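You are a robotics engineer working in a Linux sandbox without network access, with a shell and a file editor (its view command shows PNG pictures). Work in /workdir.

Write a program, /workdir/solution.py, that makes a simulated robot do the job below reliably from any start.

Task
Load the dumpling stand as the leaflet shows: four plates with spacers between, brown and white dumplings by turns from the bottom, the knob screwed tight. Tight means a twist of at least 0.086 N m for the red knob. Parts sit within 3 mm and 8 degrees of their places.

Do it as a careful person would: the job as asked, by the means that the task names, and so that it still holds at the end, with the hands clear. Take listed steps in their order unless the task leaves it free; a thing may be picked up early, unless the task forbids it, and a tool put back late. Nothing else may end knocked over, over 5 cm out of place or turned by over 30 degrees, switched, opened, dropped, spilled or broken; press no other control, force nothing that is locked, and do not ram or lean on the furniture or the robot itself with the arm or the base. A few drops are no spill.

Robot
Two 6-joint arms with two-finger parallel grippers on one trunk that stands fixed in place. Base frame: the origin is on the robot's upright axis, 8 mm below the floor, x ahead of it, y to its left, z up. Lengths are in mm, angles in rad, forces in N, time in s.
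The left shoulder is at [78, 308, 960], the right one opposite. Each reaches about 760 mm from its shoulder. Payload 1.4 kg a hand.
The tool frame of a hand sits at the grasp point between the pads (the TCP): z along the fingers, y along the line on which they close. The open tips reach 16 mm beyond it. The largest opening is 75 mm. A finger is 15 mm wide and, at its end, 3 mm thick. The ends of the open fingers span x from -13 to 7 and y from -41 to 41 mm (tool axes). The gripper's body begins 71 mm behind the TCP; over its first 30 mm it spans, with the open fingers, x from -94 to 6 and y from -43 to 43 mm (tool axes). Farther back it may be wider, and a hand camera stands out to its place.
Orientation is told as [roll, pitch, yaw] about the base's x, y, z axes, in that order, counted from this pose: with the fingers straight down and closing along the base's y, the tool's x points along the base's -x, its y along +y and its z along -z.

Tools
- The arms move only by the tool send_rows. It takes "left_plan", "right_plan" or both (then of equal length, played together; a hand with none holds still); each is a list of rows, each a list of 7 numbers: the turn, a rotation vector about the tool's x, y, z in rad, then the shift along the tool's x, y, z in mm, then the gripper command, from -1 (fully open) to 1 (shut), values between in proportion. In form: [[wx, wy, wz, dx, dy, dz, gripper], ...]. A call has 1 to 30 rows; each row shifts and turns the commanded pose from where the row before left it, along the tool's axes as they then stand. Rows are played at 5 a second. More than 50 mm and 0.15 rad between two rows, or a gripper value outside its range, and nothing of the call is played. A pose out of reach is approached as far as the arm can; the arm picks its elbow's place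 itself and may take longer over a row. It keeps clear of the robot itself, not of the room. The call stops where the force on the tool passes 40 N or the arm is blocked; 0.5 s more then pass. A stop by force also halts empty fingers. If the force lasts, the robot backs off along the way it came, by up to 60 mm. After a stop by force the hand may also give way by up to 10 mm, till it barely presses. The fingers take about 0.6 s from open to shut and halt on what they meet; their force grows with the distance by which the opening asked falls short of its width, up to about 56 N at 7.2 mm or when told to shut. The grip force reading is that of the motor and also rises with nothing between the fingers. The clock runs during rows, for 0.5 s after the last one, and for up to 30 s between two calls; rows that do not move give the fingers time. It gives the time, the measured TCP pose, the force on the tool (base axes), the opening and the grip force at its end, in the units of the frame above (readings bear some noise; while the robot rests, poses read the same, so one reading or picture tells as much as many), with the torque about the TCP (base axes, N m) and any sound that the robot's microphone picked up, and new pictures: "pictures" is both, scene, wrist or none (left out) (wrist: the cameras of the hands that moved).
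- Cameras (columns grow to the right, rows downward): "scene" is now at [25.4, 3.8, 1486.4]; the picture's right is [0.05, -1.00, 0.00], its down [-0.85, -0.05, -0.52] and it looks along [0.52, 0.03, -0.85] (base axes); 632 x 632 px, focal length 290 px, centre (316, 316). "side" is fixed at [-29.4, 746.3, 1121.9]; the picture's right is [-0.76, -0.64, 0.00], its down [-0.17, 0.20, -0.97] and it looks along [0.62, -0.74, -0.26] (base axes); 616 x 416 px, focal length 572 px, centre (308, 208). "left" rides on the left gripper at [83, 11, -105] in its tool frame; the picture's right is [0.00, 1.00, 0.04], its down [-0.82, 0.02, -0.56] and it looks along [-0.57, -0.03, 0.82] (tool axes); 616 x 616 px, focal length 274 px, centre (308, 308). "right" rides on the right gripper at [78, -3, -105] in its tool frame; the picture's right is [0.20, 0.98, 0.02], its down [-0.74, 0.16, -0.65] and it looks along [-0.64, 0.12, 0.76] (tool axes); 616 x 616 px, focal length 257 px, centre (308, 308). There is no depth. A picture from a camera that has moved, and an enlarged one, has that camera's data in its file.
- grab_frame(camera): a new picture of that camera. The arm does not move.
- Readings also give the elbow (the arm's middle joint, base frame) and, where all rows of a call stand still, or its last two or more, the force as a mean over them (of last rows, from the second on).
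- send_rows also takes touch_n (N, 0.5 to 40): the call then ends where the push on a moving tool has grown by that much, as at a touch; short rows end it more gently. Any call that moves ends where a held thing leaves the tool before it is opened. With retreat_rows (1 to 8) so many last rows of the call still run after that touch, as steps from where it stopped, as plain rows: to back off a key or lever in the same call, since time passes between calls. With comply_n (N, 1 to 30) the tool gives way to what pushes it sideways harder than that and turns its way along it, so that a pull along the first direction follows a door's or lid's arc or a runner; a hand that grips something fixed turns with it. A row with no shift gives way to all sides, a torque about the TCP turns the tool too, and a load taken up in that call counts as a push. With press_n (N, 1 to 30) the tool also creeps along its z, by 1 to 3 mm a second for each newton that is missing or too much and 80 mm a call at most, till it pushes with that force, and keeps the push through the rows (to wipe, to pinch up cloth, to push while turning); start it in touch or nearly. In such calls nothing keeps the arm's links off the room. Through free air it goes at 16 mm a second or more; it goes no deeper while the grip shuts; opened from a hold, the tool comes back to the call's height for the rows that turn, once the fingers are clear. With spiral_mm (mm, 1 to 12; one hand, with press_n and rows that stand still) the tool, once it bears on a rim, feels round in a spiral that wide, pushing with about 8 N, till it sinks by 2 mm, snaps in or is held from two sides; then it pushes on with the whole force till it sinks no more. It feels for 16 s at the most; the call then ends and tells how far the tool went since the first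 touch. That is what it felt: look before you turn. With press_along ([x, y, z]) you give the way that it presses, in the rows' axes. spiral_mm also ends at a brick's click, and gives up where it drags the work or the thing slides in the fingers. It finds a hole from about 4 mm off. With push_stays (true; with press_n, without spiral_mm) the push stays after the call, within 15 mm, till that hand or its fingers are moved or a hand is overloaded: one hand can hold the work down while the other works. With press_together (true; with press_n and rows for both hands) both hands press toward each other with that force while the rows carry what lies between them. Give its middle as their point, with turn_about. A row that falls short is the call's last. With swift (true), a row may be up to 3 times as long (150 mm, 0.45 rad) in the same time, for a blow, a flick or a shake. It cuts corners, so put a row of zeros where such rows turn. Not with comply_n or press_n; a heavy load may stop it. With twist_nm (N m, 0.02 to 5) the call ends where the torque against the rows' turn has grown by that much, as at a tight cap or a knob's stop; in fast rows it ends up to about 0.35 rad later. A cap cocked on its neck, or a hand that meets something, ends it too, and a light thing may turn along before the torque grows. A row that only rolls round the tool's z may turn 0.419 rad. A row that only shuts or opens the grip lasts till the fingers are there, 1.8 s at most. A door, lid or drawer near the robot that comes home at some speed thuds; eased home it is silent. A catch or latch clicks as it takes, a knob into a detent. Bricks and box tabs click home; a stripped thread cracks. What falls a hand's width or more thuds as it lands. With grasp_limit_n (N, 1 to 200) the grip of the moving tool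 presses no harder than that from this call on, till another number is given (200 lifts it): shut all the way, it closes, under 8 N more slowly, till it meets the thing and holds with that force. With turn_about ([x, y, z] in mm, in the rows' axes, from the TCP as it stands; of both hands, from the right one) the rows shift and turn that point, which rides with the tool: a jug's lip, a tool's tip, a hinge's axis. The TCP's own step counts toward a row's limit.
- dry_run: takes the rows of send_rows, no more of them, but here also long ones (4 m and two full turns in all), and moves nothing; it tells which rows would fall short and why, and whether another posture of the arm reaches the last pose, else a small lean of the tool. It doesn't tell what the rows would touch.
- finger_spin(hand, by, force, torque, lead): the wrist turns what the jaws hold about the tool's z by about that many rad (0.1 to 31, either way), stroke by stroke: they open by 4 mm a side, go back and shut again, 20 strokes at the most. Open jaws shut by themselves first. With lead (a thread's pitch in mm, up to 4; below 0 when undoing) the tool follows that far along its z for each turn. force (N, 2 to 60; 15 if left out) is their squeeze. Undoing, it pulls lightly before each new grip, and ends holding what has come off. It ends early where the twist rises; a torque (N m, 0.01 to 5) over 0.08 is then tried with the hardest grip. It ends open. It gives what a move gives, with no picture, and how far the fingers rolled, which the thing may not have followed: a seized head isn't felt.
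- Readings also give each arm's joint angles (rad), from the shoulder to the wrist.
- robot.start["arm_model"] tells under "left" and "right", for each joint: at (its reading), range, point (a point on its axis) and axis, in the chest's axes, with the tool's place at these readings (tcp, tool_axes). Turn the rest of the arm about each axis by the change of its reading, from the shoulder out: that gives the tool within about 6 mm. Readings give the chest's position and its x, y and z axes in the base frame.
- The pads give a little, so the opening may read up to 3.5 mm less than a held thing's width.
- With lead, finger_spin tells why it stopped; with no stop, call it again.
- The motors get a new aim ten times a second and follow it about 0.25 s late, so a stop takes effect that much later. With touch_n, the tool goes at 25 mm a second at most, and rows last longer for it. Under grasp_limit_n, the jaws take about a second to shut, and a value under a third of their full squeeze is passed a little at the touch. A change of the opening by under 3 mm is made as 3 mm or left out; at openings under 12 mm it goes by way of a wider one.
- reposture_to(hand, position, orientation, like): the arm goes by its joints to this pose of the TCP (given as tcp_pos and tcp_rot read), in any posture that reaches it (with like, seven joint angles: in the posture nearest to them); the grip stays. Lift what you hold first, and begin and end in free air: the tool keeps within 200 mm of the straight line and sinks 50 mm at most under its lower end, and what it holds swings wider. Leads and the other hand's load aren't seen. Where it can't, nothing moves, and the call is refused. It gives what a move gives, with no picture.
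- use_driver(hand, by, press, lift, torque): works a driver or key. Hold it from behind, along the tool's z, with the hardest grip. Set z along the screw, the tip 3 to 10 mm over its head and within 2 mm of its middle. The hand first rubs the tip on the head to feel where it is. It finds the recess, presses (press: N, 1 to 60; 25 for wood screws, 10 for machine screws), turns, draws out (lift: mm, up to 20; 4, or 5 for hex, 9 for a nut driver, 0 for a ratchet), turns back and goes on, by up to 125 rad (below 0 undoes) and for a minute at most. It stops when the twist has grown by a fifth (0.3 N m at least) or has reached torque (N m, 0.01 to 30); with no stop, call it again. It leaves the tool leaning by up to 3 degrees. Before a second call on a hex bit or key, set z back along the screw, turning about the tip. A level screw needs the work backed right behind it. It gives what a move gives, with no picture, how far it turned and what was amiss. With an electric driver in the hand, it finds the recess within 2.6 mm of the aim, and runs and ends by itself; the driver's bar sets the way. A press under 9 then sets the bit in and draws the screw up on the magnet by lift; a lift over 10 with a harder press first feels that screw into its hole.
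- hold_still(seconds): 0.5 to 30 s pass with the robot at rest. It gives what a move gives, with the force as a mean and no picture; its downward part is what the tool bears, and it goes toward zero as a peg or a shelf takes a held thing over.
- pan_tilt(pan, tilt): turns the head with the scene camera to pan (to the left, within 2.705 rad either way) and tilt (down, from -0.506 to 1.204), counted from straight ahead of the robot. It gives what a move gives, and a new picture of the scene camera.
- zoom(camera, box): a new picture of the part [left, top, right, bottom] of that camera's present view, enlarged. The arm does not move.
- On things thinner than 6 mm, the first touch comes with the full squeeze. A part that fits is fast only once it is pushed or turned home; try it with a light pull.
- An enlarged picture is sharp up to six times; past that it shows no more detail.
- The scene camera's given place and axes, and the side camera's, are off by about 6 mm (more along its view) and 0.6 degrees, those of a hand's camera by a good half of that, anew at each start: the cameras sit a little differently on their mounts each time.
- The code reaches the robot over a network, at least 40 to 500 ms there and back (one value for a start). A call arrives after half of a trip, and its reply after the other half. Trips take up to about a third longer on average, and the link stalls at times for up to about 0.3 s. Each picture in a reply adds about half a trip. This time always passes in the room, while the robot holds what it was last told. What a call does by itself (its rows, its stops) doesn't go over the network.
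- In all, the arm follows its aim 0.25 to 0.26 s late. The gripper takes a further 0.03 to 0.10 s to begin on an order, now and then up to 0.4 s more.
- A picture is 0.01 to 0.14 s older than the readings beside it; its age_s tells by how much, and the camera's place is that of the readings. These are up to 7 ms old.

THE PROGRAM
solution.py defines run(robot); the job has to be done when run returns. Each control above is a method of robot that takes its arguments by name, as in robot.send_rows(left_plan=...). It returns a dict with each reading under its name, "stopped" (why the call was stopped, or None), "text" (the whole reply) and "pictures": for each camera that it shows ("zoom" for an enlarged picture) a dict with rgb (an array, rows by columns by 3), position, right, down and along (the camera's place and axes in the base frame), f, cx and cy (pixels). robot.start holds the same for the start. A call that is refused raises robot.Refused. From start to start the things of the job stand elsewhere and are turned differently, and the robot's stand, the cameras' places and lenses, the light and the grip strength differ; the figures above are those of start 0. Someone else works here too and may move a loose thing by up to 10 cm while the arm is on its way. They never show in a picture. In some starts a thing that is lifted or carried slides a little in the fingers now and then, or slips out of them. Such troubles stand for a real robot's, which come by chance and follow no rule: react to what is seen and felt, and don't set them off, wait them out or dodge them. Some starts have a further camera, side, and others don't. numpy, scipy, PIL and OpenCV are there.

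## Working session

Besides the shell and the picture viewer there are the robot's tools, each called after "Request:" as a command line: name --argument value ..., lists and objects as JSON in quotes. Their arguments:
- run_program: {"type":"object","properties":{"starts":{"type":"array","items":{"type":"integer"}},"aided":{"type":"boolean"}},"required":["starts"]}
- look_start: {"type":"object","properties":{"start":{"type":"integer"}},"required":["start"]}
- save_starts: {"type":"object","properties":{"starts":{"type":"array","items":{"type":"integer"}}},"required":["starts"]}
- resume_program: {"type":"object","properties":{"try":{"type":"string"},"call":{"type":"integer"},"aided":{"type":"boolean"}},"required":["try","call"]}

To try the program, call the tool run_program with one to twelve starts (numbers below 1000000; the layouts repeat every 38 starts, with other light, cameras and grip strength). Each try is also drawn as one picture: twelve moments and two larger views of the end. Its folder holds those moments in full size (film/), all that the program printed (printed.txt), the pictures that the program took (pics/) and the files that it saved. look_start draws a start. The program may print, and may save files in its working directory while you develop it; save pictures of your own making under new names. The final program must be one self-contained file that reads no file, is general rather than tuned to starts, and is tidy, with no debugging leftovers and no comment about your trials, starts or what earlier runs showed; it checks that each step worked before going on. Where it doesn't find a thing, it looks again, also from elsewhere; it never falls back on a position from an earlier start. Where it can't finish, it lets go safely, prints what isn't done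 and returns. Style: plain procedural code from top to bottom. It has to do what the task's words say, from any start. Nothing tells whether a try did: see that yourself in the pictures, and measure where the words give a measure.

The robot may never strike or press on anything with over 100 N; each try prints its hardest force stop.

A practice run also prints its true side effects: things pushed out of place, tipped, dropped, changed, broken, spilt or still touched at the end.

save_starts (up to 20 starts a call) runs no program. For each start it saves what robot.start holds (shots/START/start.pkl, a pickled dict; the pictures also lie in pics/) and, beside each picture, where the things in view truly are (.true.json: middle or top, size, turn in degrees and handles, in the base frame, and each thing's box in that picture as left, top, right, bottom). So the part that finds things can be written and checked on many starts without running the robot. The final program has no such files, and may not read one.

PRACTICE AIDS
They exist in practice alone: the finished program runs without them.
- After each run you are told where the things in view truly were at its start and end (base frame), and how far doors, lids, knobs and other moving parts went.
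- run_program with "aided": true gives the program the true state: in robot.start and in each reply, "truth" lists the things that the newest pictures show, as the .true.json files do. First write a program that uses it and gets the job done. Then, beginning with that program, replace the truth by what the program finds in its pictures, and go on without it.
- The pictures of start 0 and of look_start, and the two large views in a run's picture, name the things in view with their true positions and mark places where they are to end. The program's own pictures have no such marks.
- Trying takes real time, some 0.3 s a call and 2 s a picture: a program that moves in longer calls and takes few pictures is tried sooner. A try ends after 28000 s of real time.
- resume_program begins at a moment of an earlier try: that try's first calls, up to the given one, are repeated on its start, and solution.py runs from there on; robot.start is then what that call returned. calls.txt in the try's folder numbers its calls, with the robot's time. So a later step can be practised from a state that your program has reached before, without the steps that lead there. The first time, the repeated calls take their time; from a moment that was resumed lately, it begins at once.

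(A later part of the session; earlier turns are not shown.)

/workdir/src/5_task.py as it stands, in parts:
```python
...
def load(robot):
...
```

```bash
cd /workdir && wc -l src/*.py && cat src/4_motion.py
```

```text
  217 src/1_geometry.py
  172 src/2_model.py
  335 src/3_vision.py
  211 src/4_motion.py
  742 src/5_task.py
   59 src/9_dev.py
 1736 total


# ---------------------------------------------------------------- moving

BENCH_EDGE, BENCH_TOP = 210, 897
BENCH = np.array([(BENCH_EDGE, y, BENCH_TOP) for y in range(-600, 601, 15)])
STIFFNESS = np.array([80e3, 80e3, 80e3, 13e3, 10e3, 10e3])
FRICTION = np.array([.003, .011, .011, .009, .005, .005])
JERK = np.array([.0013, .0022, .0025, .0025, .002, .0015])


def joints_for(side, T):
    """The true joint angles for a true tool pose, and the margin that the motors have to their limits."""
    arm = ARMS[side]
    q, span = solve(inv(where(arm['on'])) @ T)
    motor = q - arm['basis'] @ arm['errors']
    return q, min(span, (JOINT_LIMITS - abs(motor)).min())


def radial(side, point):
    return bearing(point[:2] - arm_base(side)[:2, 3])


def surroundings(side, gap, load=(), ignore=(), other_at=None):
    """What an arm and its load have to keep clear of, with the other hand where it is or at the given poses."""
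    other = ARMS[OTHER[side]]
    skip = list(ignore) + held(side)
    points = [BENCH, apply(where(MODEL['board']), MODEL['tray'])]
    points += [apply(sized(where(part)), SKINS[part['kind']]) for part in known_parts()
               if not any(part is one for one in skip)]
    postures = [other['frames']] if other_at is None else [chain(joints_for(OTHER[side], T)[0]) for T in other_at]
    for frames, (joint, body) in itertools.product(postures, arm_solids(OTHER[side], other['gap'])):
        corners = body['corners'] + 15 * np.sign(body['corners'] - body['centre'])
        points.append(apply(where(other['on']) @ frames[joint], (2 * corners + corners[:, None]).reshape(-1, 3) / 3))
    bodies = [(joint, np.eye(4), body) for joint, body in arm_solids(side, gap)]
    bodies += [(6, sized(part['pose']), body) for part in load for body in SOLIDS[part['kind']]]
    return {'side': side, 'points': cKDTree(np.vstack(points)), 'bodies': bodies, 'floor': where(MODEL['board'])[2, 3]}


def clearance(around, T, enough=30):
    """The free room round the arm at a tool pose; below zero in a collision or out of reach."""
    q, margin = joints_for(around['side'], T)
    room = min(enough, 400 * (margin - .025))
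    if room < -30:
        return room
    frames, base = chain(q), where(ARMS[around['side']]['on'])
    for joint, pose, body in around['bodies']:
        F = base @ frames[joint] @ pose
        corners = apply(F, body['corners'])
        room = min(room, corners[:, 2].min() - around['floor'],
                   np.maximum(corners[:, 0] - BENCH_EDGE, corners[:, 2] - BENCH_TOP).min())
        near = around['points'].query_ball_point(apply(F, body['centre']), body['reach'] + enough)
        if near:
            planes = body['planes'] @ inv(F)
            room = min(room, (around['points'].data[near] @ planes[:, :3].T + planes[:, 3]).max(1).min())
    return room


def route(around, start, goal):
    """A free way between two tool poses: straight if it can be, else over points tried at random."""
    ends = [(T, clearance(around, T)) for T in (start, goal)]

    def free(A, B, margin):
        path = between(A, B, 10, .05)
        return all(clearance(around, path[i]) >= min([margin] + [room - 1 + .12 * norm((path[i] - T)[:3, 3])
                                                                 for T, room in ends])
                   for i in [-1, *RNG.permutation(len(path) - 1)])

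    ways = ([[start]], [[goal]])
    stops = [start, goal] if free(start, goal, 25) else None
    for attempt in range(900):
        if stops:
            return [T for A, B in zip(stops, stops[1:]) for T in between(A, B, 10, .05)]
        margin, wide = 25 * .998 ** attempt, min(1, .3 + attempt / 40) * RNG.uniform(.15, 1)
        via = start @ motion(vector(inv(start) @ goal) * np.clip(RNG.uniform(-.4, 1.4), 0, 1))
        via = shift(*wide * RNG.uniform([-150, -120, -20], [80, 120, 260])) @ via
        via = via @ motion(np.r_[0, 0, 0, RNG.normal(0, .25 * wide ** 2, 3)])
        for known in ways:
            known.sort(key=lambda way: norm((way[-1] - via)[:3, 3]) + 60 * len(way))
        links = [next((way + [via] for way in known[:5] if free(way[-1], via, margin)), None) for known in ways]
        for known, link in zip(ways, links):
            known += [link] if link else []
        stops = links[0] + links[1][-2::-1] if all(links) else None
    raise RuntimeError(f"the {around['side']} arm finds no free way")


def way_out(around, T):
    """A pose above and behind a grip, from which the hand comes and goes most freely."""
    options = [raised(T, up) @ shift(0, 0, -back) for up, back in ((35, 20), (45, 0), (20, 40), (5, 55))]
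    return max(options, key=lambda out: sum(clearance(around, P, 12) for P in between(T, out, 12)))


def send(robot, side, aims, **options):
    """Plays a list of motor aims, one a row."""
    arm = ARMS[side]
    rows = []
    for q in aims:
        for T in between(arm['aim'], arm_base(side) @ chain(q)[6], 48, .145):
            v = vector(inv(arm['aim']) @ T)
            rows.append([round(float(x), 9) for x in (*v[3:], *v[:3], arm['grip'])])
            arm['aim'] = T
    arm['aim'] = arm_base(side) @ chain(aims[-1])[6]
    for first in range(0, len(rows), 30):
        reply = take_readings(robot.send_rows(**{side + '_plan': rows[first:first + 30]}, **options))
        if reply['stopped']:
            arm['aim'] = read_tool(reply, side)
            raise RuntimeError(f"the {side} arm was stopped: {reply['stopped']}")
        if 'out of reach' in reply['text']:
            arm['aim'] = arm_base(side) @ chain(arm['q'] + arm['sag'])[6]
            raise RuntimeError(f'the {side} arm fell short of its aim')
    return reply


def drive(robot, side, targets, learn=.3, push=0, **options):
    """Moves through true joint angles, aiming ahead by the joints' friction and by a push downward."""
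    arm = ARMS[side]
    offset = arm['basis'] @ arm['errors']
    reached, ways, aims = arm['q'] + offset, np.zeros(6), []
    for target in targets:
        moving = abs(target - reached) > 2e-4
        ways = np.where(moving, np.sign(target - reached), ways)
        reached = np.where(moving, target, reached)
        motor = reached - offset + np.eye(6)[0] * abs(ways[0]) * (ways[0] + arm['play']) * GEAR_PLAY
        frames = chain(reached)
        torques = -push * frames[6][2, :3] @ jacobian(frames)[:3]
        aims.append(motor + arm['sag'] + ways * arm['friction'] + torques / STIFFNESS)
    reply = send(robot, side, aims + aims[-1:], **options)
    short = (motor - arm['q']) * np.where(ways == 0, 2 * (abs(motor - arm['q']) > .003), 1)
    lesson = learn * np.clip(short, -.01, .01)
    arm['sag'] = np.clip(arm['sag'] + lesson, -.04, .04)
    arm['friction'] = np.clip(arm['friction'] + ways * lesson / 5, .5 * FRICTION, 2 * FRICTION)
    trace('drive', side, len(targets), ways, short, arm['sag'], arm['friction'])
    return reply


def follow(robot, side, path, **options):
    return drive(robot, side, [joints_for(side, T)[0] for T in path], **options)


def glide(robot, side, goal, step=6, **options):
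    """A straight, slow move."""
    return follow(robot, side, between(where(ARMS[side]), goal, step, step / 100), **options)


def travel(robot, side, goal):
    """A move through free air that speeds up and slows down gently."""
    arm = ARMS[side]
    if norm(vector(inv(where(arm)) @ goal) / np.repeat([12, .06], 3)) < 1:
        return
    around = surroundings(side, max(arm['gap'], 37.5 * (1 - arm['grip'])), held(side))
    path = [where(arm)] + route(around, where(arm), goal)
    joints = np.array([joints_for(side, T)[0] for T in path])
    t = np.linspace(0, 1, min(29, len(path) // 2 + 4))[1:]
    at = (3 * t ** 2 - 2 * t ** 3) * (len(path) - 1)
    drive(robot, side, np.array([np.interp(at, range(len(path)), column) for column in joints.T]).T)


def settle(robot, side, goal, across=.7, height=1., tries=10):
    """Nudges the fewest joints that it takes until the tool is that near the goal."""
    arm = ARMS[side]
    weight = np.kron(np.eye(2), goal[:3, :3]) / np.array([across, across, height, .015, .015, .04])[:, None]
    for attempt in range(tries):
        miss = weight @ vector(inv(where(arm)) @ goal)
        if norm(miss) < 1.2 + attempt / 10:
            break
        J = weight @ jacobian(arm['frames'])
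        options = []
        for use in itertools.product((0, 1), repeat=6):
            step = np.linalg.lstsq(J * use, miss, rcond=None)[0] * use
            options.append((norm(miss - J @ step) ** 2 + norm(J * JERK * use) ** 2, step))
        step = min(options[1:], key=lambda option: option[0])[1]
        drive(robot, side, [arm['q'] + arm['basis'] @ arm['errors'] + step], .5)
    trace('settle', side, attempt, (goal - where(arm))[:3, 3])
    return norm((goal - where(arm))[:3, 3])


def dip(robot, side, depth):
    """Lowers the tool by the shoulder alone, which keeps it from straying sideways."""
    arm = ARMS[side]
    step = np.eye(6)[1] * depth / (norm(arm['pose'][:2, 3]) - 20)
    drive(robot, side, [arm['q'] + arm['basis'] @ arm['errors'] + step * k / 5 for k in range(1, 6)], 0)


def set_fingers(robot, side, gap, force=200):
    """Eases off whatever the arm pushes with, then moves the fingers."""
    arm = ARMS[side]
    rest = [arm['q'] + arm['sag']]
    send(robot, side, rest)
    arm['grip'] = 1 - min(gap, 75) / 37.5
    send(robot, side, rest * 3, grasp_limit_n=force)


def snap(robot, name, point=None, width=0):
    """Takes a picture, enlarged to that width round a point if one is given."""
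    if point is None:
        return prepare(name, robot.grab_frame(camera=name)['pictures'][name])
    whole = MODEL['views'][name]
    ray = apply(inv(where(CAMERAS[name])), point)
    size = min(whole['rgb'].shape[:2])
    half = np.clip(whole['f'] * width / 2 / max(ray[2], 1), size / 12, size / 2)
    u, v = np.clip(project(whole, ray), half, size - half)
    reply = robot.zoom(camera=name, box=[int(u - half), int(v - half), int(u + half), int(v + half)])
    return prepare(name, reply['pictures']['zoom'])


def look(robot, names, point=None, width=0):
    """Fits the model to a new picture from each of these cameras, and marks the parts that they show."""
    for part in PARTS:
        part['seen'] = False
    for name in names:
        study(snap(robot, name, point, width))
```

```bash
cd /workdir && cat src/5_task.py
```

```text
# ---------------------------------------------------------------- getting to know the scene

def park(robot, side):
    travel(robot, side, shift(230, 470 * SIDE[side], 1030) @ attitude(40 * DEG * SIDE[side], 15 * DEG))


def view(robot, side, point, distance, swing, tilt, other_at=()):
    """Brings an empty hand's camera to about that view of a point, clear of where the other hand is and will be."""
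    around = surroundings(side, 75, other_at=[where(ARMS[OTHER[side]]), *other_at])
    options = []
    for far, aside, lean in itertools.product((0, 40, 80, 120, 160, -40), (0, -12, 12, -24, 24), (0, -10, 10, 20)):
        T = (shift(*point) @ attitude(radial(side, point) - SIDE[side] * (swing + aside) * DEG, (tilt + lean) * DEG)
             @ shift(.34 * (distance + far) - 83, 0, 105 - .94 * (distance + far)))
        options.append((3 * clearance(around, T, 30) - abs(far) / 4 - abs(aside) - lean ** 2 / 10, T))
    ARMS[side]['grip'] = -1
    travel(robot, side, max(options, key=lambda option: option[0])[1])


def watch(robot, side, other_at=()):
    view(robot, side, on_rod(110 + 10 * len(tiers())), 350, 30, 42, other_at)


def doubt_stand(slack=2):
    """After a touch the stand may stand a little elsewhere, and its plates may have turned or tipped."""
    stand = MODEL['stand']
    T = where(stand)
    attach(stand, MODEL['board'], shift(*T[:2, 3], 0) @ turn(2, bearing(T[:3, 0])), [slack, slack, .7, .003, .003, .02])
    for plate in tiers():
        loosen(plate, np.array([.1, .1, .05, .01, .01, .02]) * (2.5 if plate is tiers()[-1] else 1))


def survey(robot):
    """Looks the table over with the arms aside, and finds every part that is not where it was."""
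    stand = MODEL['stand']
    for side in SIDE:
        park(robot, side)
    regions = [np.array([480, y, 750]) for y in (0, 330, -330)]
    pictures = [snap(robot, 'scene', region, 540) for region in regions]
    if LOADED and match(pictures[0], tiers()[-1])[0] < .55:
        doubt_stand(10)
        steps = range(-110, 111, 22)
        seek(pictures[0], stand, [shift(x, y, 0) for x in steps for y in steps], [stand] + LOADED[-5:])
        find_turn(pictures[0], tiers()[-1], -np.pi, np.pi)
    for part in PARTS:
        part.update(seen=False, doubts=0)
    for picture in pictures:
        study(picture)
    for part in parts(state='loose'):
        if not (confirmed(part) or part is stand and LOADED):
            part['state'] = 'missing'
    find_missing(pictures)
    for side, region in (('right', regions[0]), ('left', regions[0]), ('left', regions[1]), ('right', regions[2])):
        if parts(state='missing') and not held(side):
            view(robot, side, region, 350, 0, 10)
            picture = snap(robot, side, region, 540)
            study(picture)
            find_missing([picture])
            park(robot, side)
    find_tray(pictures)
    if stand['state'] == 'missing':
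        raise RuntimeError('the stand is nowhere to be seen')


def find_turn(picture, node, low, high):
    """Finds how far, between two angles, the stand or its top plate has turned."""
    loosen(node, [0, 0, 0, 0, 0, .06])
    moves = [turn(2, angle) for angle in np.linspace(low, high, int(abs(high - low) / (8 * DEG)) + 2)]
    seek(picture, node, moves, top_tiers(2 if node is MODEL['stand'] else 1))


def calibrate(robot):
    for side in SIDE:
        for offset, distance, swing, tilt in (((-40, 60, 0), 330, 0, 25), ((-60, 280, 0), 250, -30, 20),
                                              ((-40, -80, 0), 250, -25, 35), ((0, 120, 0), 230, 35, 40)):
            view(robot, side, on_rod(0) + np.multiply(offset, (1, SIDE[side], 1)), distance, swing, tilt)
            look(robot, [side])
        watch(robot, side)
        look(robot, [side])
    for part in parts(state='loose'):
        part['home'][:2] = middle(part)[:2]


# ---------------------------------------------------------------- choosing grips

PAD = shift(-1, 0, -10)
GRIP_HEIGHT = {'stand': 186, 'plate': 22, 'spacer': 19.5, 'dumpling': 18, 'knob': 34}
GRIP_WIDTH = {'stand': 8, 'plate': 18, 'spacer': 18, 'dumpling': 33, 'knob': 31}
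GRIP_FORCE = {'stand': 200, 'plate': 40, 'spacer': 25, 'dumpling': 1.5, 'knob': 30}
TILTS = {'stand': (55, 70, 85), 'plate': (54.5, 53, 50, 45, 30, 10), 'spacer': (54.5, 53, 50, 45, 30, 10),
         'dumpling': (45, 50, 40, 55, 30, 0), 'knob': (52, 57, 45, 30, 10)}
SWINGS = np.arange(-100, 101, 10) * DEG


def heading_of(T):
    return bearing(T[:3, 1]) - np.pi / 2


def gripping(part, heading, tilt):
    """The tool pose that has a part between the pads, the fingertips 8.5 mm lower but off its floor."""
    T = sized(where(part))
    point = apply(T, [0, 0, GRIP_HEIGHT[part['kind']]])
    if lean_of(where(part)) > 25 * DEG and part['kind'] != 'knob':
        point = middle(part) + [0, 0, 3]
    return shift(*point) @ shift(0, 0, 6 * (np.cos(tilt) + abs(np.sin(tilt))) - 8.5) @ attitude(heading, tilt) @ PAD


def placing(kind, in_hand, point, heading, lean=0):
    """The tool pose that rests a held part on a point, upright or with a lean toward the heading."""
    T = turn(2, heading) @ turn(1, lean)
    if abs(lean) > 10 * DEG:
        corners = apply(sized(T), np.vstack([body['corners'] for body in SOLIDS[kind]]))
        T = shift(*-corners[:, :2].mean(0), -corners[:, 2].min()) @ T
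    return shift(*point) @ T @ turn(2, -heading_of(inv(in_hand))) @ inv(in_hand)


def ease(around, poses, enough=10):
    """How good a set of poses is: by free room, by distance from the joints' limits and by a straight wrist."""
    room = min(clearance(around, T, enough) for T in poses)
    margin = min(joints_for(around['side'], T)[1] for T in poses)
    swing = wrap(heading_of(poses[0]) - radial(around['side'], poses[0][:3, 3]))
    score = room + 3 * min(room - 3, 0) + 15 * min(margin, .35) - 2 * swing ** 2
    return score + RNG.normal(0, max(MODEL['troubles'] - 1, 0)) if room > 0 else -np.inf


def spot(point, lift=35, lean=0):
    """A target: the point on which a part is to rest, from how high it comes down, and how it leans."""
    return {'point': point, 'lift': lift, 'lean': lean * DEG}


def best_heading(side, part, in_hand, target):
    """The score and the heading with which a part so held is best lowered onto a target."""
    kind, point = part['kind'], target['point']
    around = surroundings(side, GRIP_WIDTH[kind] * MODEL['scale'] + 7, ignore=[part] + tiers(), other_at=[])
    options = []
    for heading in radial(side, point) + SWINGS:
        T = placing(kind, in_hand, point, heading, target['lean'])
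        askew = wrap(bearing((T @ in_hand)[:3, 0]) - radial('right', point), 120 * DEG) * (kind == 'plate')
        options.append((ease(around, [T, raised(T, target['lift'])]) - 8 * abs(askew), heading))
    return max(options)


def best_grip(choices, targets):
    """The part, arm, heading, tilt and target that serve best, or None. What the tiers will hem in goes first."""
    best, found = -np.inf, None
    for part, side in itertools.product(choices, SIDE):
        kind = part['kind']
        around = surroundings(side, GRIP_WIDTH[kind] * MODEL['scale'] + 12, ignore=[part] + tiers() * on_stand(part))
        tilts, headings = TILTS[kind], radial(side, middle(part)) + SWINGS
        if lean_of(where(part)) > 25 * DEG:
            tilts, headings = range(-55, 56, 10), bearing(where(part)[:3, 2]) + np.array([0, np.pi])
        across = max(0, -SIDE[side] * (middle(part) - on_rod(0))[1] - 80) / 5
        urgent = 1.5 * max(0, 105 - norm(middle(part) - on_rod(0)))
        for tilt in np.array(tilts) * DEG:
            picks = [(ease(around, [T, raised(T, 30)]) + urgent - across - 6 * (tilt < 35 * DEG), heading, T)
                     for heading in headings for T in [gripping(part, heading, tilt)]]
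            for first, heading, T in sorted(picks, key=lambda pick: -pick[0])[:8 if kind == 'plate' else 2]:
                for target in targets if first + 15.3 > best else []:
                    score = first + best_heading(side, part, inv(T) @ where(part), target)[0]
                    if score > best:
                        best, found = score, (part, side, heading, tilt, target)
    trace('plan', best, found)
    return found


def on_stand(part):
    return bool(norm((middle(part) - on_rod(0))[:2]) < RADIUS['plate'] and middle(part)[2] > on_rod(25)[2])


def room_at(point, newcomer):
    """The distance from a point on the board to the nearest other loose part, less the overhang of a loaded stand."""
    def overhang(part):
        kinds = part['kind'], newcomer['kind']
        return ('stand' in kinds) * (12 if 'plate' in kinds else 23)

    return min([norm(point[:2] - middle(part)[:2]) - RADIUS[part['kind']] - overhang(part)
                for part in parts(state='loose') if part is not newcomer] + [999])


def free_places(part):
    """The nearest places that this part, or one as large, has left free."""
    homes = [apply(where(MODEL['board']), other['home']) for other in PARTS
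             if 'home' in other and RADIUS[other['kind']] >= RADIUS[part['kind']]]
    homes = [home for home in homes if room_at(home, part) > .9 * RADIUS[part['kind']]]
    return sorted(homes, key=lambda home: norm(home - middle(part)) + abs(home[0] - 400))[:4]


# ---------------------------------------------------------------- picking and placing

def behold(robot, side, part):
    """Whether a part shows where it should: to a hand's camera or, if something is in the way, to the others."""
    part['doubts'] = 0
    look(robot, [side])
    if not part['seen']:
        look(robot, [OTHER[side], 'scene'], middle(part), 300)
    return confirmed(part)


def grasp(robot, side, kind):
    """Shuts the fingers on a part, on a soft one only so far that it takes no dent. Gives whether they hold it."""
    arm, width = ARMS[side], GRIP_WIDTH[kind] * MODEL['scale']
    asked = .94 * width if kind == 'dumpling' else 0
    set_fingers(robot, side, asked, GRIP_FORCE[kind])
    if arm['gap'] > width + 3 and arm['squeeze'] < 1:
        set_fingers(robot, side, arm['gap'] + 4)
        set_fingers(robot, side, asked, GRIP_FORCE[kind])
    trace('note', 'gap', arm['gap'], width, arm['squeeze'])
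    return .7 * width < arm['gap'] < width + 3 and (arm['gap'] > asked + .3 or arm['squeeze'] > 1)


def pick(robot, part, side, heading, tilt):
    arm, kind = ARMS[side], part['kind']
    width = GRIP_WIDTH[kind] * MODEL['scale']
    arm['grip'] = 1 - (width + 14) / 37.5
    T = gripping(part, heading, tilt)
    out = (way_out(surroundings(side, width + 14, ignore=[part]), T) - T)[:3, 3]

    def goal(share):
        return shift(*share * out) @ gripping(part, heading, tilt)

    travel(robot, side, goal(1))
    loosen(part, np.r_[2 * norm(where(part)[:2, :3], axis=0), 0, 0, .03])
    if not behold(robot, side, part):
        MODEL['vacant'].append(middle(part))
        part['state'] = 'missing'
        raise RuntimeError(f'the {kind} is not where it was')
    if MODEL['troubles'] < 2 and any(other['doubts'] > 1.5 for other in parts(state='loose')):
        raise RuntimeError('something has been moved')
    glide(robot, side, goal(.45))
    settle(robot, side, goal(.45), 2, 3)
    glide(robot, side, raised(goal(0), 3), 4)
    behold(robot, side, part)
    settle(robot, side, goal(0), .9, .7)
    if not grasp(robot, side, kind):
        raise RuntimeError(f'the fingers did not get hold of the {kind}')
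    in_hand = inv(where(arm)) @ where(part)
    in_hand = shift(0, -apply(sized(in_hand), [0, 0, GRIP_HEIGHT[kind]])[1], 0) @ in_hand
    attach(part, arm, in_hand, [1, 1, .7, .03, .03, .05]).update(state='held', side=side)
    glide(robot, side, raised(where(arm), 30))
    picture = snap(robot, side)
    if kind == 'plate':
        seek(picture, part, [turn(2, angle * DEG) for angle in range(-24, 25, 6)], [part])
    study(picture)


def rest_on(part, parent):
    attach(part, parent, inv(where(parent)) @ where(part), [1.5, 1.5, 2, .04, .04, .05])['state'] = 'loose'


def let_go(robot, side):
    """Opens the fingers a little and draws them off."""
    set_fingers(robot, side, ARMS[side]['gap'] + 9)
    back_off(robot, side)


def back_off(robot, side):
    arm = ARMS[side]
    glide(robot, side, way_out(surroundings(side, arm['gap'], held(side)), where(arm)))


def stand_confirmed():
    bases = [MODEL['stand']] + tiers()[-1:]
    return any(map(confirmed, bases)) and all(base['doubts'] < 1.5 for base in bases)


def sight(robot, side, part, point, width):
    """Measures a held part, which may have slid in the fingers, against the stand."""
    for slack in (1, 3, 6):
        loosen(part, slack * np.array([.7, .7, 1, .025, .025, .025]))
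        loosen(MODEL['stand'], [slack - 1, slack - 1, 0, 0, 0, 0])
        look(robot, [side, OTHER[side]], point, width)
        if confirmed(part) and stand_confirmed():
            return
    raise RuntimeError(f"the held {part['kind']} or the stand is not where it should be")


def set_down(robot, side, part, target):
    """Puts the held part down on the board."""
    heading = best_heading(side, part, part['pose'], target)[1]
    goal = placing(part['kind'], part['pose'], target['point'], heading, target['lean'])
    travel(robot, side, raised(goal, 35))
    loosen(part, [1, 1, 1, .03, .03, .03])
    look(robot, [side])
    goal = placing(part['kind'], part['pose'], target['point'], heading, target['lean'])
    glide(robot, side, raised(goal, 8), 4)
    settle(robot, side, raised(goal, 3), 3, 1)
    dip(robot, side, 4)
    rest_on(part, MODEL['board'])
    let_go(robot, side)


def set_aside(robot, choices):
    """Stands a part up at a free place, or at least lays it there, for a better grip the next time."""
    for leans, part in itertools.product(((0,), (22, -22), (90, -90)), choices):
        allowed = part['kind'] == 'dumpling' or leans[0] == 0 or (leans[0] == 90 and part['kind'] != 'plate')
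        grip = allowed and best_grip([part], [spot(point, lean=lean) for point in free_places(part) for lean in leans])
        if grip:
            pick(robot, *grip[:4])
            set_down(robot, grip[1], part, grip[4])
            survey(robot)
            return
    raise RuntimeError(f"no {choices[0]['kind']} can be reached")


def make_room(robot):
    """Moves the stand, as little as will do, if it is out of an arm's reach or hemmed in."""
    stand = MODEL['stand']

    def fits(point, spare):
        far = max(norm(point[:2] - where(arm['on'])[:2, 3]) for arm in ARMS.values())
        rim = norm(MODEL['tray'][:, :2] - point[:2], axis=1).min(initial=999)
        return (far < 668 - spare and point[0] < stand['home'][0] + 40 - spare
                and room_at(point, stand) > 58 + spare and (rim > 62 or not spare))

    if not fits(on_rod(0), 0):
        steps = sorted(itertools.product(range(-160, 101, 5), range(-120, 121, 5), [0]), key=norm)
        points = (on_rod(0) + step for spare in (10, 3) for step in steps if fits(on_rod(0) + step, spare))
        grip = best_grip([stand], [spot(point) for point in itertools.islice(points, 1)])
< truncated lines 320-419 >
...   doubt_stand()
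    raise RuntimeError(f"the {part['kind']} does not go onto the rod")


def thread(robot, kind, colour):
    """Lowers a plate or a spacer down the rod."""
    height = stack_height()
    side, part, hold = fetch(robot, kind, colour, spot(on_rod(height), ROD_TOP + 22 - height, -1))
    start_on_rod(robot, side, part, hold)
    for stage in np.linspace(level(part), height + 1, int((ROD_TOP - height) / 35) + 2)[1:]:
        glide(robot, side, placing(kind, part['pose'], on_rod(stage), *hold), 3)
        if level(part) > stage + 12:
            break
    lowered = level(part) < height + 7
    trace('note', 'lowered', level(part) - height)
    if not lowered:
        doubt_stand()
        sight(robot, side, part, middle(part), 260)
    drop_on_rod(part)
    let_go(robot, side)
    inspect(robot)
    trace('note', 'placed', part['seen'], part['pose'][:2, 3], level(part) - height, lean_of(part['pose']) / DEG)
    if part['doubts'] > .5 or not (part['seen'] or lowered):
        raise RuntimeError(f'the {kind} does not sit on the stand')
    return part


def stack(robot, kind, colour):
    part = left_on_rod(robot, kind)
    if not (part or LOADED or parts(state='held')):
        make_room(robot)
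    return part or thread(robot, kind, colour)


def well_point(plate, index):
    return apply(sized(where(plate)) @ WELLS[index], [0, 0, WELL_FLOOR])


def off_place(part):
    """How far a part on the stand is from the middle of its well, or else from the rod."""
    places = [MODEL['scale'] * well[:2, 3] for well in WELLS] if part['kind'] == 'dumpling' else [0]
    return min(norm(part['pose'][:2, 3] - place) for place in places)


def well_angle(plate, index):
    """Where a well lies round the rod, counted from the side that faces the right arm."""
    return wrap(bearing(well_point(plate, index) - where(plate)[:3, 3]) - radial('right', on_rod(0)) - np.pi)


def poking(plate, angle, swing, tilt):
    """The right tool's pose that has its shut fingertips on the floor of a well at that angle."""
    toward = radial('right', on_rod(0))
    point = apply(shift(*where(plate)[:3, 3]) @ sized(turn(2, toward + angle)), [-WELL_RING - 5, 0, WELL_FLOOR])
    return shift(*point) @ attitude(toward + swing, tilt) @ shift(-6, 0, -15)


def plan_sweep(plate, sweep):
    """The swing and tilt of the hand for each angle of a sweep, changing gently and clear of rod and parts."""
    around = surroundings('right', 0, ignore=LOADED, other_at=[])
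    holds = np.array(list(itertools.product(range(-48, 49, 6), range(40, 56, 3)))) * DEG
    change = (((holds - holds[:, None]) / [14 * DEG, 8 * DEG]) ** 2).sum(2)
    costs, plans = np.zeros(len(holds)), [[]] * len(holds)
    for angle in sweep:
        room = np.array([clearance(around, raised(poking(plate, angle, *hold), 2)) for hold in holds])
        plans = [plans[before] + [hold] for before, hold in zip((costs + change).argmin(1), holds)]
        costs = (costs + change).min(1) + np.exp(np.minimum(10 - room, 40) / 2.5) + .3 * holds[:, 0] ** 2
    return np.array(plans[costs.argmin()])


def turn_plate(robot, plate, index, goal):
    """Turns the top plate with the right hand's shut fingertips in an empty well."""
    angle = well_angle(plate, index)
    sweep = np.linspace(*sorted([angle, goal]), int(abs(goal - angle) / (8 * DEG)) + 2)
    holds = plan_sweep(plate, sweep)

    def pose(at, height=0):
        return raised(poking(plate, at, *(np.interp(at, sweep, column) for column in holds.T)), height)

    watch(robot, 'left', [pose(at, height) for at in sweep for height in (0, 50)])
    ARMS['right']['grip'] = 1
    travel(robot, 'right', pose(angle, 40))
    look(robot, SIDE, middle(plate), 200)
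    if not plate['seen']:
        raise RuntimeError('the top plate is not where it was')
    glide(robot, 'right', pose(angle, 5), 5)
    settle(robot, 'right', pose(angle, 2), 2, 1.2)
    trace('note', 'drag', [min(clearance(surroundings('right', 0, ignore=LOADED), pose(a, h)) for a in np.linspace(angle, goal, 30)).round() for h in (2, 45)], (holds.T / DEG).round().astype(int).tolist())
    for _ in range(6):
        left = np.clip(goal - well_angle(plate, index), -70 * DEG, 70 * DEG)
        trace('note', 'turn left', left / DEG, 'slip', (angle - well_angle(plate, index)) / DEG)
        if abs(left) < 1.5 * DEG or abs(angle - well_angle(plate, index)) > 25 * DEG:
            break
        arc = np.linspace(angle, angle + left, int(abs(left) / (3 * DEG)) + 3)
        follow(robot, 'right', [pose(at) for at in np.r_[angle, angle, arc]], learn=0, push=.8)
        angle += left
        doubt_stand()
        picture = snap(robot, 'left', middle(plate), 200)
        find_turn(picture, plate, 0, left)
        study(picture)
    glide(robot, 'right', raised(where(ARMS['right']), 45))
    inspect(robot)
    if not plate['seen']:
        raise RuntimeError('the top plate did not turn as it should')


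def present_well(robot, plate):
    """Turns an empty well into reach; before the last dumpling, in line with the wells below."""
    empty = [i for i in range(3) if not any(part['on'] is plate and part['well'] == i for part in LOADED)]
    for _ in range(4):
        in_line = -60 * DEG + wrap(well_angle(tiers()[0], 0) + CREEP + 60 * DEG, 120 * DEG) * (len(tiers()) > 1)
        goal, allowed = np.clip(in_line, -72 * DEG, -48 * DEG), 10 * DEG
        if len(empty) == 1:
            goal = min(in_line + 120 * DEG * (in_line < -45 * DEG), 75 * DEG)
            allowed = (2.5 if len(tiers()) > 1 else 10) * DEG
        index = min(empty, key=lambda i: abs(well_angle(plate, i) - .3 * goal))
        if abs(well_angle(plate, index) - goal) < allowed or any(map(on_stand, parts(state='loose'))):
            break
        turn_plate(robot, plate, index, goal)
    return index


def set_in(robot, kind, colour):
    """Sets a dumpling into a well of the top plate."""
    plate = tiers()[-1]
    index = plate['next'] = plate['next'] if parts(state='held') else present_well(robot, plate)
    side, part, hold = fetch(robot, kind, colour, spot(well_point(plate, index)))

    def goal(height):
        return placing(kind, part['pose'], well_point(plate, index) + [0, 0, height], *hold)

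    travel(robot, side, goal(35))
    sight(robot, side, part, well_point(plate, index), 200)
    glide(robot, side, goal(6), 4)
    sight(robot, side, part, well_point(plate, index), 200)
    settle(robot, side, goal(1.8), .6, .9)
    rest_on(part, plate)
    part['pose'] = shift(*part['pose'][:2, 3], WELL_FLOOR)
    let_go(robot, side)
    inspect(robot)
    trace('note', 'placed', part['seen'], off_place(part), part['pose'][2, 3], lean_of(part['pose']) / DEG)
    if not part['seen'] or off_place(part) > 2 + .1 * MODEL['troubles'] or lean_of(part['pose']) > 6 * DEG:
        raise RuntimeError('the dumpling does not sit in the middle of its well')
    part['well'] = index
    return part


# ---------------------------------------------------------------- the knob

TIGHT = .086
MOST_TURNS = 12


def set_knob(robot, kind, colour):
    side, knob, hold = fetch(robot, kind, colour, spot(on_rod(ROD_TOP - 8)))
    start_on_rod(robot, side, knob, hold)
    drop_on_rod(knob)
    let_go(robot, side)
    inspect(robot)
    trace('note', 'placed', knob['seen'], knob['pose'][:3, 3], level(knob), lean_of(knob['pose']) / DEG)
    if not knob['seen']:
        raise RuntimeError('the knob does not sit on the rod')
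    return knob


def plan_strokes(knob):
    """The arm, the tilt and the run of headings that turn the knob farthest clockwise in one stroke."""
    options = []
    for side, tilt in itertools.product(SIDE, np.arange(50, 76, 5) * DEG):
        around = surroundings(side, 60, ignore=[knob, MODEL['stand']], other_at=[])
        headings = radial(side, on_rod(0)) + np.arange(65, -66, -5) * DEG
        poses = [gripping(knob, heading, tilt) for heading in headings]
        free = [clearance(around, T) > 8 and margin > .15 and agility(q) > .36
                for T in poses for q, margin in [joints_for(side, T)]]
        for usable, group in itertools.groupby(zip(free, headings), key=lambda pair: pair[0]):
            stroke = [heading for _, heading in group]
            options.append((usable * len(stroke) - tilt, side, tilt, stroke))
    return max(options)[1:]


def turn_knob(robot, side, knob, path, push):
    """Turns the gripped knob under a push. Gives the angle by which the stand turned along, and the twist read."""
    before = bearing(where(tiers()[-2])[:3, 0])
    reply = follow(robot, side, path, learn=0, push=push)
    doubt_stand()
    loosen(MODEL['stand'], [0, 0, 0, .01, .01, 0])
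    loosen(knob, [.2, .2, .5, .005, .005, 0])
    picture = snap(robot, OTHER[side], on_rod(130), 280)
    find_turn(picture, MODEL['stand'], 0, wrap(heading_of(path[-1]) - heading_of(path[0])))
    study(picture)
    along = wrap(before - bearing(where(tiers()[-2])[:3, 0]))
    trace('note', 'knob turned', heading_of(path[-1]) / DEG, 'along', along / DEG, 'level', level(knob), 'lean', lean_of(where(MODEL['stand'])) / DEG, 'M', reply[side + '_moment'])
    return along, reply[side + '_moment'][2]


def grip_knob(robot, side, knob, heading, tilt):
    """Opens the fingers round the knob, swings them to a heading and shuts them."""
    set_fingers(robot, side, 60)
    swing = np.linspace(heading + wrap(heading_of(where(ARMS[side])) - heading), heading, 22)
    follow(robot, side, [gripping(knob, h, tilt) for h in swing])
    doubt_stand()
    look(robot, SIDE, on_rod(130), 280)
    if not knob['seen']:
        raise RuntimeError('the knob is no longer on the rod')
    settle(robot, side, gripping(knob, heading, tilt), .9, 1.5)
    if not grasp(robot, side, 'knob'):
        raise RuntimeError('the fingers did not get hold of the knob')


def screw_down(robot, knob):
    """Screws the knob onto the top plate's hub and on, until the twist drags the pressed-down stand along."""
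    side, tilt, stroke = plan_strokes(knob)
    swing = stroke[0] - stroke[-1]
    trace('note', 'strokes', side, tilt / DEG, np.degrees(stroke)[[0, -1]])
    watch(robot, OTHER[side], [gripping(knob, heading, tilt) for heading in stroke[::2]])
    travel(robot, side, raised(gripping(knob, stroke[0], tilt), 20) @ shift(0, 0, -25))
    glide(robot, side, gripping(knob, stroke[0], tilt))
    dragged = firm = 0
    for n in range(int(MOST_TURNS * 2 * np.pi / swing)):
        grip_knob(robot, side, knob, stroke[0], tilt)
        trace('step', 20, n)
        path = [gripping(knob, heading, tilt) for heading in stroke]
        piece, push = (3, 7) if level(knob) < stack_height() + 1.6 else (13, 3)
        for first in range(0, len(path) - 1, piece):
            along, twist = turn_knob(robot, side, knob, path[first:first + piece + 1], push)
            flat = lean_of(where(MODEL['stand'])) < .7 * DEG
            dragged += along * (along > 2 * DEG and (flat or twist > 1.5 * TIGHT))
            firm = firm + 1 if twist > 2 * TIGHT else firm * (twist > TIGHT)
            if dragged > 5 * DEG and level(knob) > stack_height() + 3:
                grip_knob(robot, side, knob, stroke[-1], tilt)
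                turn_knob(robot, side, knob, [gripping(knob, heading, tilt) for heading in stroke[:-21:-1]], 0)
                raise RuntimeError('the knob jams above its seat')
            if dragged > 4 * DEG and firm > 1 or dragged > 25 * DEG:
                let_go(robot, side)
                return knob
    raise RuntimeError('the knob does not come tight')


def screw_on(robot, kind, colour):
    return screw_down(robot, left_on_rod(robot, kind) or set_knob(robot, kind, colour))


# ---------------------------------------------------------------- the job

STEPS = [step for colour in ('brown', 'white', 'brown', 'white')
         for step in [(stack, 'plate', 'steel')] + [(set_in, 'dumpling', colour)] * 3 + [(stack, 'spacer', 'black')]]
STEPS[-1] = (screw_on, 'knob', 'red')
TRIES = 8


def free_hands(robot):
    """Feels what the hands still hold, lets go of what is on the rod, and draws back from what is near."""
    for side, arm in ARMS.items():
        for part in held(side):
            lost = not grasp(robot, side, part['kind'])
            over_rod = part['kind'] != 'stand' and norm((where(part)[:3, 3] - on_rod(level(part)))[:2]) < 6
            if over_rod and MODEL['stand']['doubts'] < 1.5 and (lost or level(part) < ROD_TOP - 3):
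                drop_on_rod(part)
            elif lost:
                rest_on(part, MODEL['board'])
                part['state'] = 'missing'
        if arm['gap'] < 40 and not held(side):
            set_fingers(robot, side, arm['gap'] + 9)
        if clearance(surroundings(side, arm['gap']), where(arm)) < 15:
            back_off(robot, side)


def recover(robot):
    free_hands(robot)
    if MODEL['stand']['state'] == 'held':
        put_back(robot, MODEL['stand'])
    doubt_stand()
    survey(robot)


def persist(robot, action, *details):
    """Does a step. After a mishap it frees the hands, looks where everything is, and does it again."""
    for troubles in range(TRIES):
        MODEL['troubles'] = troubles
        trace('step', len(LOADED), *details)
        try:
            if troubles or any(part['doubts'] > 2 for part in parts(state='loose')):
                recover(robot)
            return action(robot, *details)
        except (RuntimeError, ValueError, robot.Refused) as trouble:
            trace('note', 'TROUBLE', trouble, '' if isinstance(trouble, RuntimeError) else traceback.format_exc())
            reason = str(trouble)
    raise RuntimeError(reason)


def load(robot):
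    for step in STEPS[len(LOADED):]:
        LOADED.append(persist(robot, *step))
        LOADED[-1]['state'] = 'placed'
    persist(robot, inspect)
    for part in LOADED:
        trace('note', 'final', nm(part), part['seen'], part['doubts'], off_place(part), lean_of(where(part)) / DEG)
        if part['doubts'] > 2 or off_place(part) > 3:
            print(f"Not sure: a {part['colour']} {part['kind']} may be out of its place.")


def withdraw(robot):
    """Puts down what is held and takes the hands clear."""
    free_hands(robot)
    for part in parts(state='held'):
        put_back(robot, part)
    for side in SIDE:
        park(robot, side)


def run(robot):
    build_model(robot.start)
    picture = take_readings(robot.pan_tilt(pan=0, tilt=1))['pictures']['scene']
    attach(CAMERAS['scene'], None, read_camera(picture), [5, 5, 8, .01, .01, .01])
    try:
        persist(robot, survey)
        persist(robot, calibrate)
        load(robot)
    except RuntimeError as trouble:
        undone = ', '.join(f'{colour} {kind}' for _, kind, colour in STEPS[len(LOADED):])
        print(f"Stopped, as {trouble}. Not done: {undone or 'the last check'}.")
    try:
        withdraw(robot)
    except (RuntimeError, ValueError, robot.Refused) as trouble:
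        print(f'The hands may not be clear: {trouble}.')
```

```bash
cd /workdir && cat > /tmp/l.py <<'E'
import pickle,sys,numpy as np
np.set_printoptions(precision=2,suppress=True,linewidth=200)
log=pickle.load(open(f'runs/{sys.argv[1]}/log.pkl','rb'))
for i in range(int(sys.argv[2]),int(sys.argv[3])):
    n,k,r=log[i]
    if n!='send_rows': print(i,n); continue
    s='right' if 'right_plan' in k else 'left'
    P=np.array(k[s+'_plan'])
    print(i,s[0],len(P),'sum',P[:,3:6].sum(0),'ask %.1f'%(37.5*(1-P[-1,6])),{a:b for a,b in k.items() if 'plan' not in a},'t',r['time_s'],'gap',r[s+'_finger_gap'],'F',r[s+'_gripper_force'],r[s+'_tcp_pos'],r['stopped'])
E
python3 /tmp/l.py 019_start11 64 98
```

```text
64 r 24 sum [ 212.65 -161.48   75.5 ] ask 45.3 {} t 145.6 gap 44.9 F 0.1 [349.6, -399.6, 809.7] None
65 grab_frame
66 r 6 sum [16.46  2.94 18.79] ask 45.3 {} t 148.1 gap 44.9 F 0.0 [350.7, -397.9, 783.6] None
67 r 2 sum [-9.4   0.62  0.25] ask 45.3 {} t 149.2 gap 44.9 F 0.1 [352.9, -399.9, 785.5] None
68 r 6 sum [20.25 -2.48 12.97] ask 45.3 {} t 151.2 gap 44.9 F 0.2 [349.9, -400.5, 766.8] None
69 grab_frame
70 r 2 sum [-3.61 -0.25  3.67] ask 45.3 {} t 152.9 gap 44.9 F 0.1 [349.5, -400.9, 763.8] None
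71 r 2 sum [-5.06  1.6  -1.08] ask 45.3 {} t 154.0 gap 44.9 F 0.1 [351.4, -401.3, 765.0] None
72 r 1 sum [ 2.48  0.49 -0.63] ask 45.3 {} t 154.9 gap 44.9 F 0.1 [351.5, -401.0, 765.1] None
73 r 3 sum [0. 0. 0.] ask 29.4 {'grasp_limit_n': 1.5} t 157.2 gap 27.7 F 2.6 [352.1, -401.7, 765.3] stopped in row 3 (right hand): the held thing left the tool; the commanded pose is now the measured one
74 r 1 sum [-2.87  0.28  0.38] ask 29.4 {} t 158.3 gap 27.7 F 2.3 [352.6, -401.9, 765.6] None
75 r 3 sum [0. 0. 0.] ask 36.7 {'grasp_limit_n': 200} t 159.8 gap 37.0 F 0.1 [352.6, -402.0, 765.7] None
76 r 9 sum [-37.56   2.08 -34.36] ask 36.7 {} t 162.5 gap 37.0 F 0.1 [356.4, -401.0, 812.5] None
77 l 28 sum [ 172.7   292.43 -234.79] ask 75.0 {} t 168.8 gap 74.9 F 0.1 [227.2, 482.6, 1032.2] None
78 r 21 sum [ -62.87 -124.42 -191.31] ask 36.7 {} t 173.8 gap 37.0 F 0.1 [233.8, -460.4, 1031.5] None
79 zoom
80 zoom
81 zoom
82 l 28 sum [-155.76 -320.88  216.35] ask 75.0 {} t 181.6 gap 74.9 F 0.0 [470.2, 66.6, 1006.0] None
83 r 21 sum [-157.97  180.92  145.71] ask 75.0 {} t 186.6 gap 74.9 F 0.1 [436.0, -236.3, 993.8] None
84 r 24 sum [ 209.83 -156.09   68.63] ask 45.3 {} t 193.4 gap 44.9 F 0.1 [352.3, -401.9, 809.3] None
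85 grab_frame
86 r 5 sum [15.46 -1.84 18.56] ask 45.3 {} t 195.6 gap 44.9 F 0.1 [351.3, -403.8, 784.6] None
87 r 6 sum [13.05  8.06 10.92] ask 45.3 {} t 197.6 gap 44.9 F 0.1 [353.1, -399.6, 767.9] None
88 grab_frame
89 r 2 sum [-3.44 -2.77  4.17] ask 45.3 {} t 199.2 gap 44.9 F 0.1 [352.2, -402.2, 765.2] None
90 r 1 sum [-0.95  0.8  -1.67] ask 45.3 {} t 200.1 gap 44.9 F 0.0 [352.2, -402.1, 765.2] None
91 r 3 sum [0. 0. 0.] ask 29.4 {'grasp_limit_n': 1.5} t 202.1 gap 28.4 F 2.6 [352.5, -402.7, 765.4] stopped in row 3 (right hand): the held thing left the tool; the commanded pose is now the measured one
92 r 1 sum [-1.83  0.4   0.3 ] ask 29.4 {} t 203.1 gap 28.4 F 2.2 [352.4, -403.1, 765.4] None
93 r 3 sum [0. 0. 0.] ask 37.4 {'grasp_limit_n': 200} t 204.4 gap 37.3 F 0.0 [352.8, -403.3, 765.5] None
94 r 9 sum [-36.79   0.31 -34.44] ask 37.4 {} t 207.0 gap 37.3 F 0.0 [355.7, -402.7, 811.9] None
95 l 28 sum [ 176.51  298.35 -231.39] ask 75.0 {} t 213.4 gap 74.9 F 0.1 [221.2, 482.3, 1034.0] None
96 r 26 sum [ -77.33 -131.3  -199.93] ask 37.4 {} t 219.5 gap 37.3 F 0.1 [233.1, -459.2, 1030.0] None
97 zoom
```

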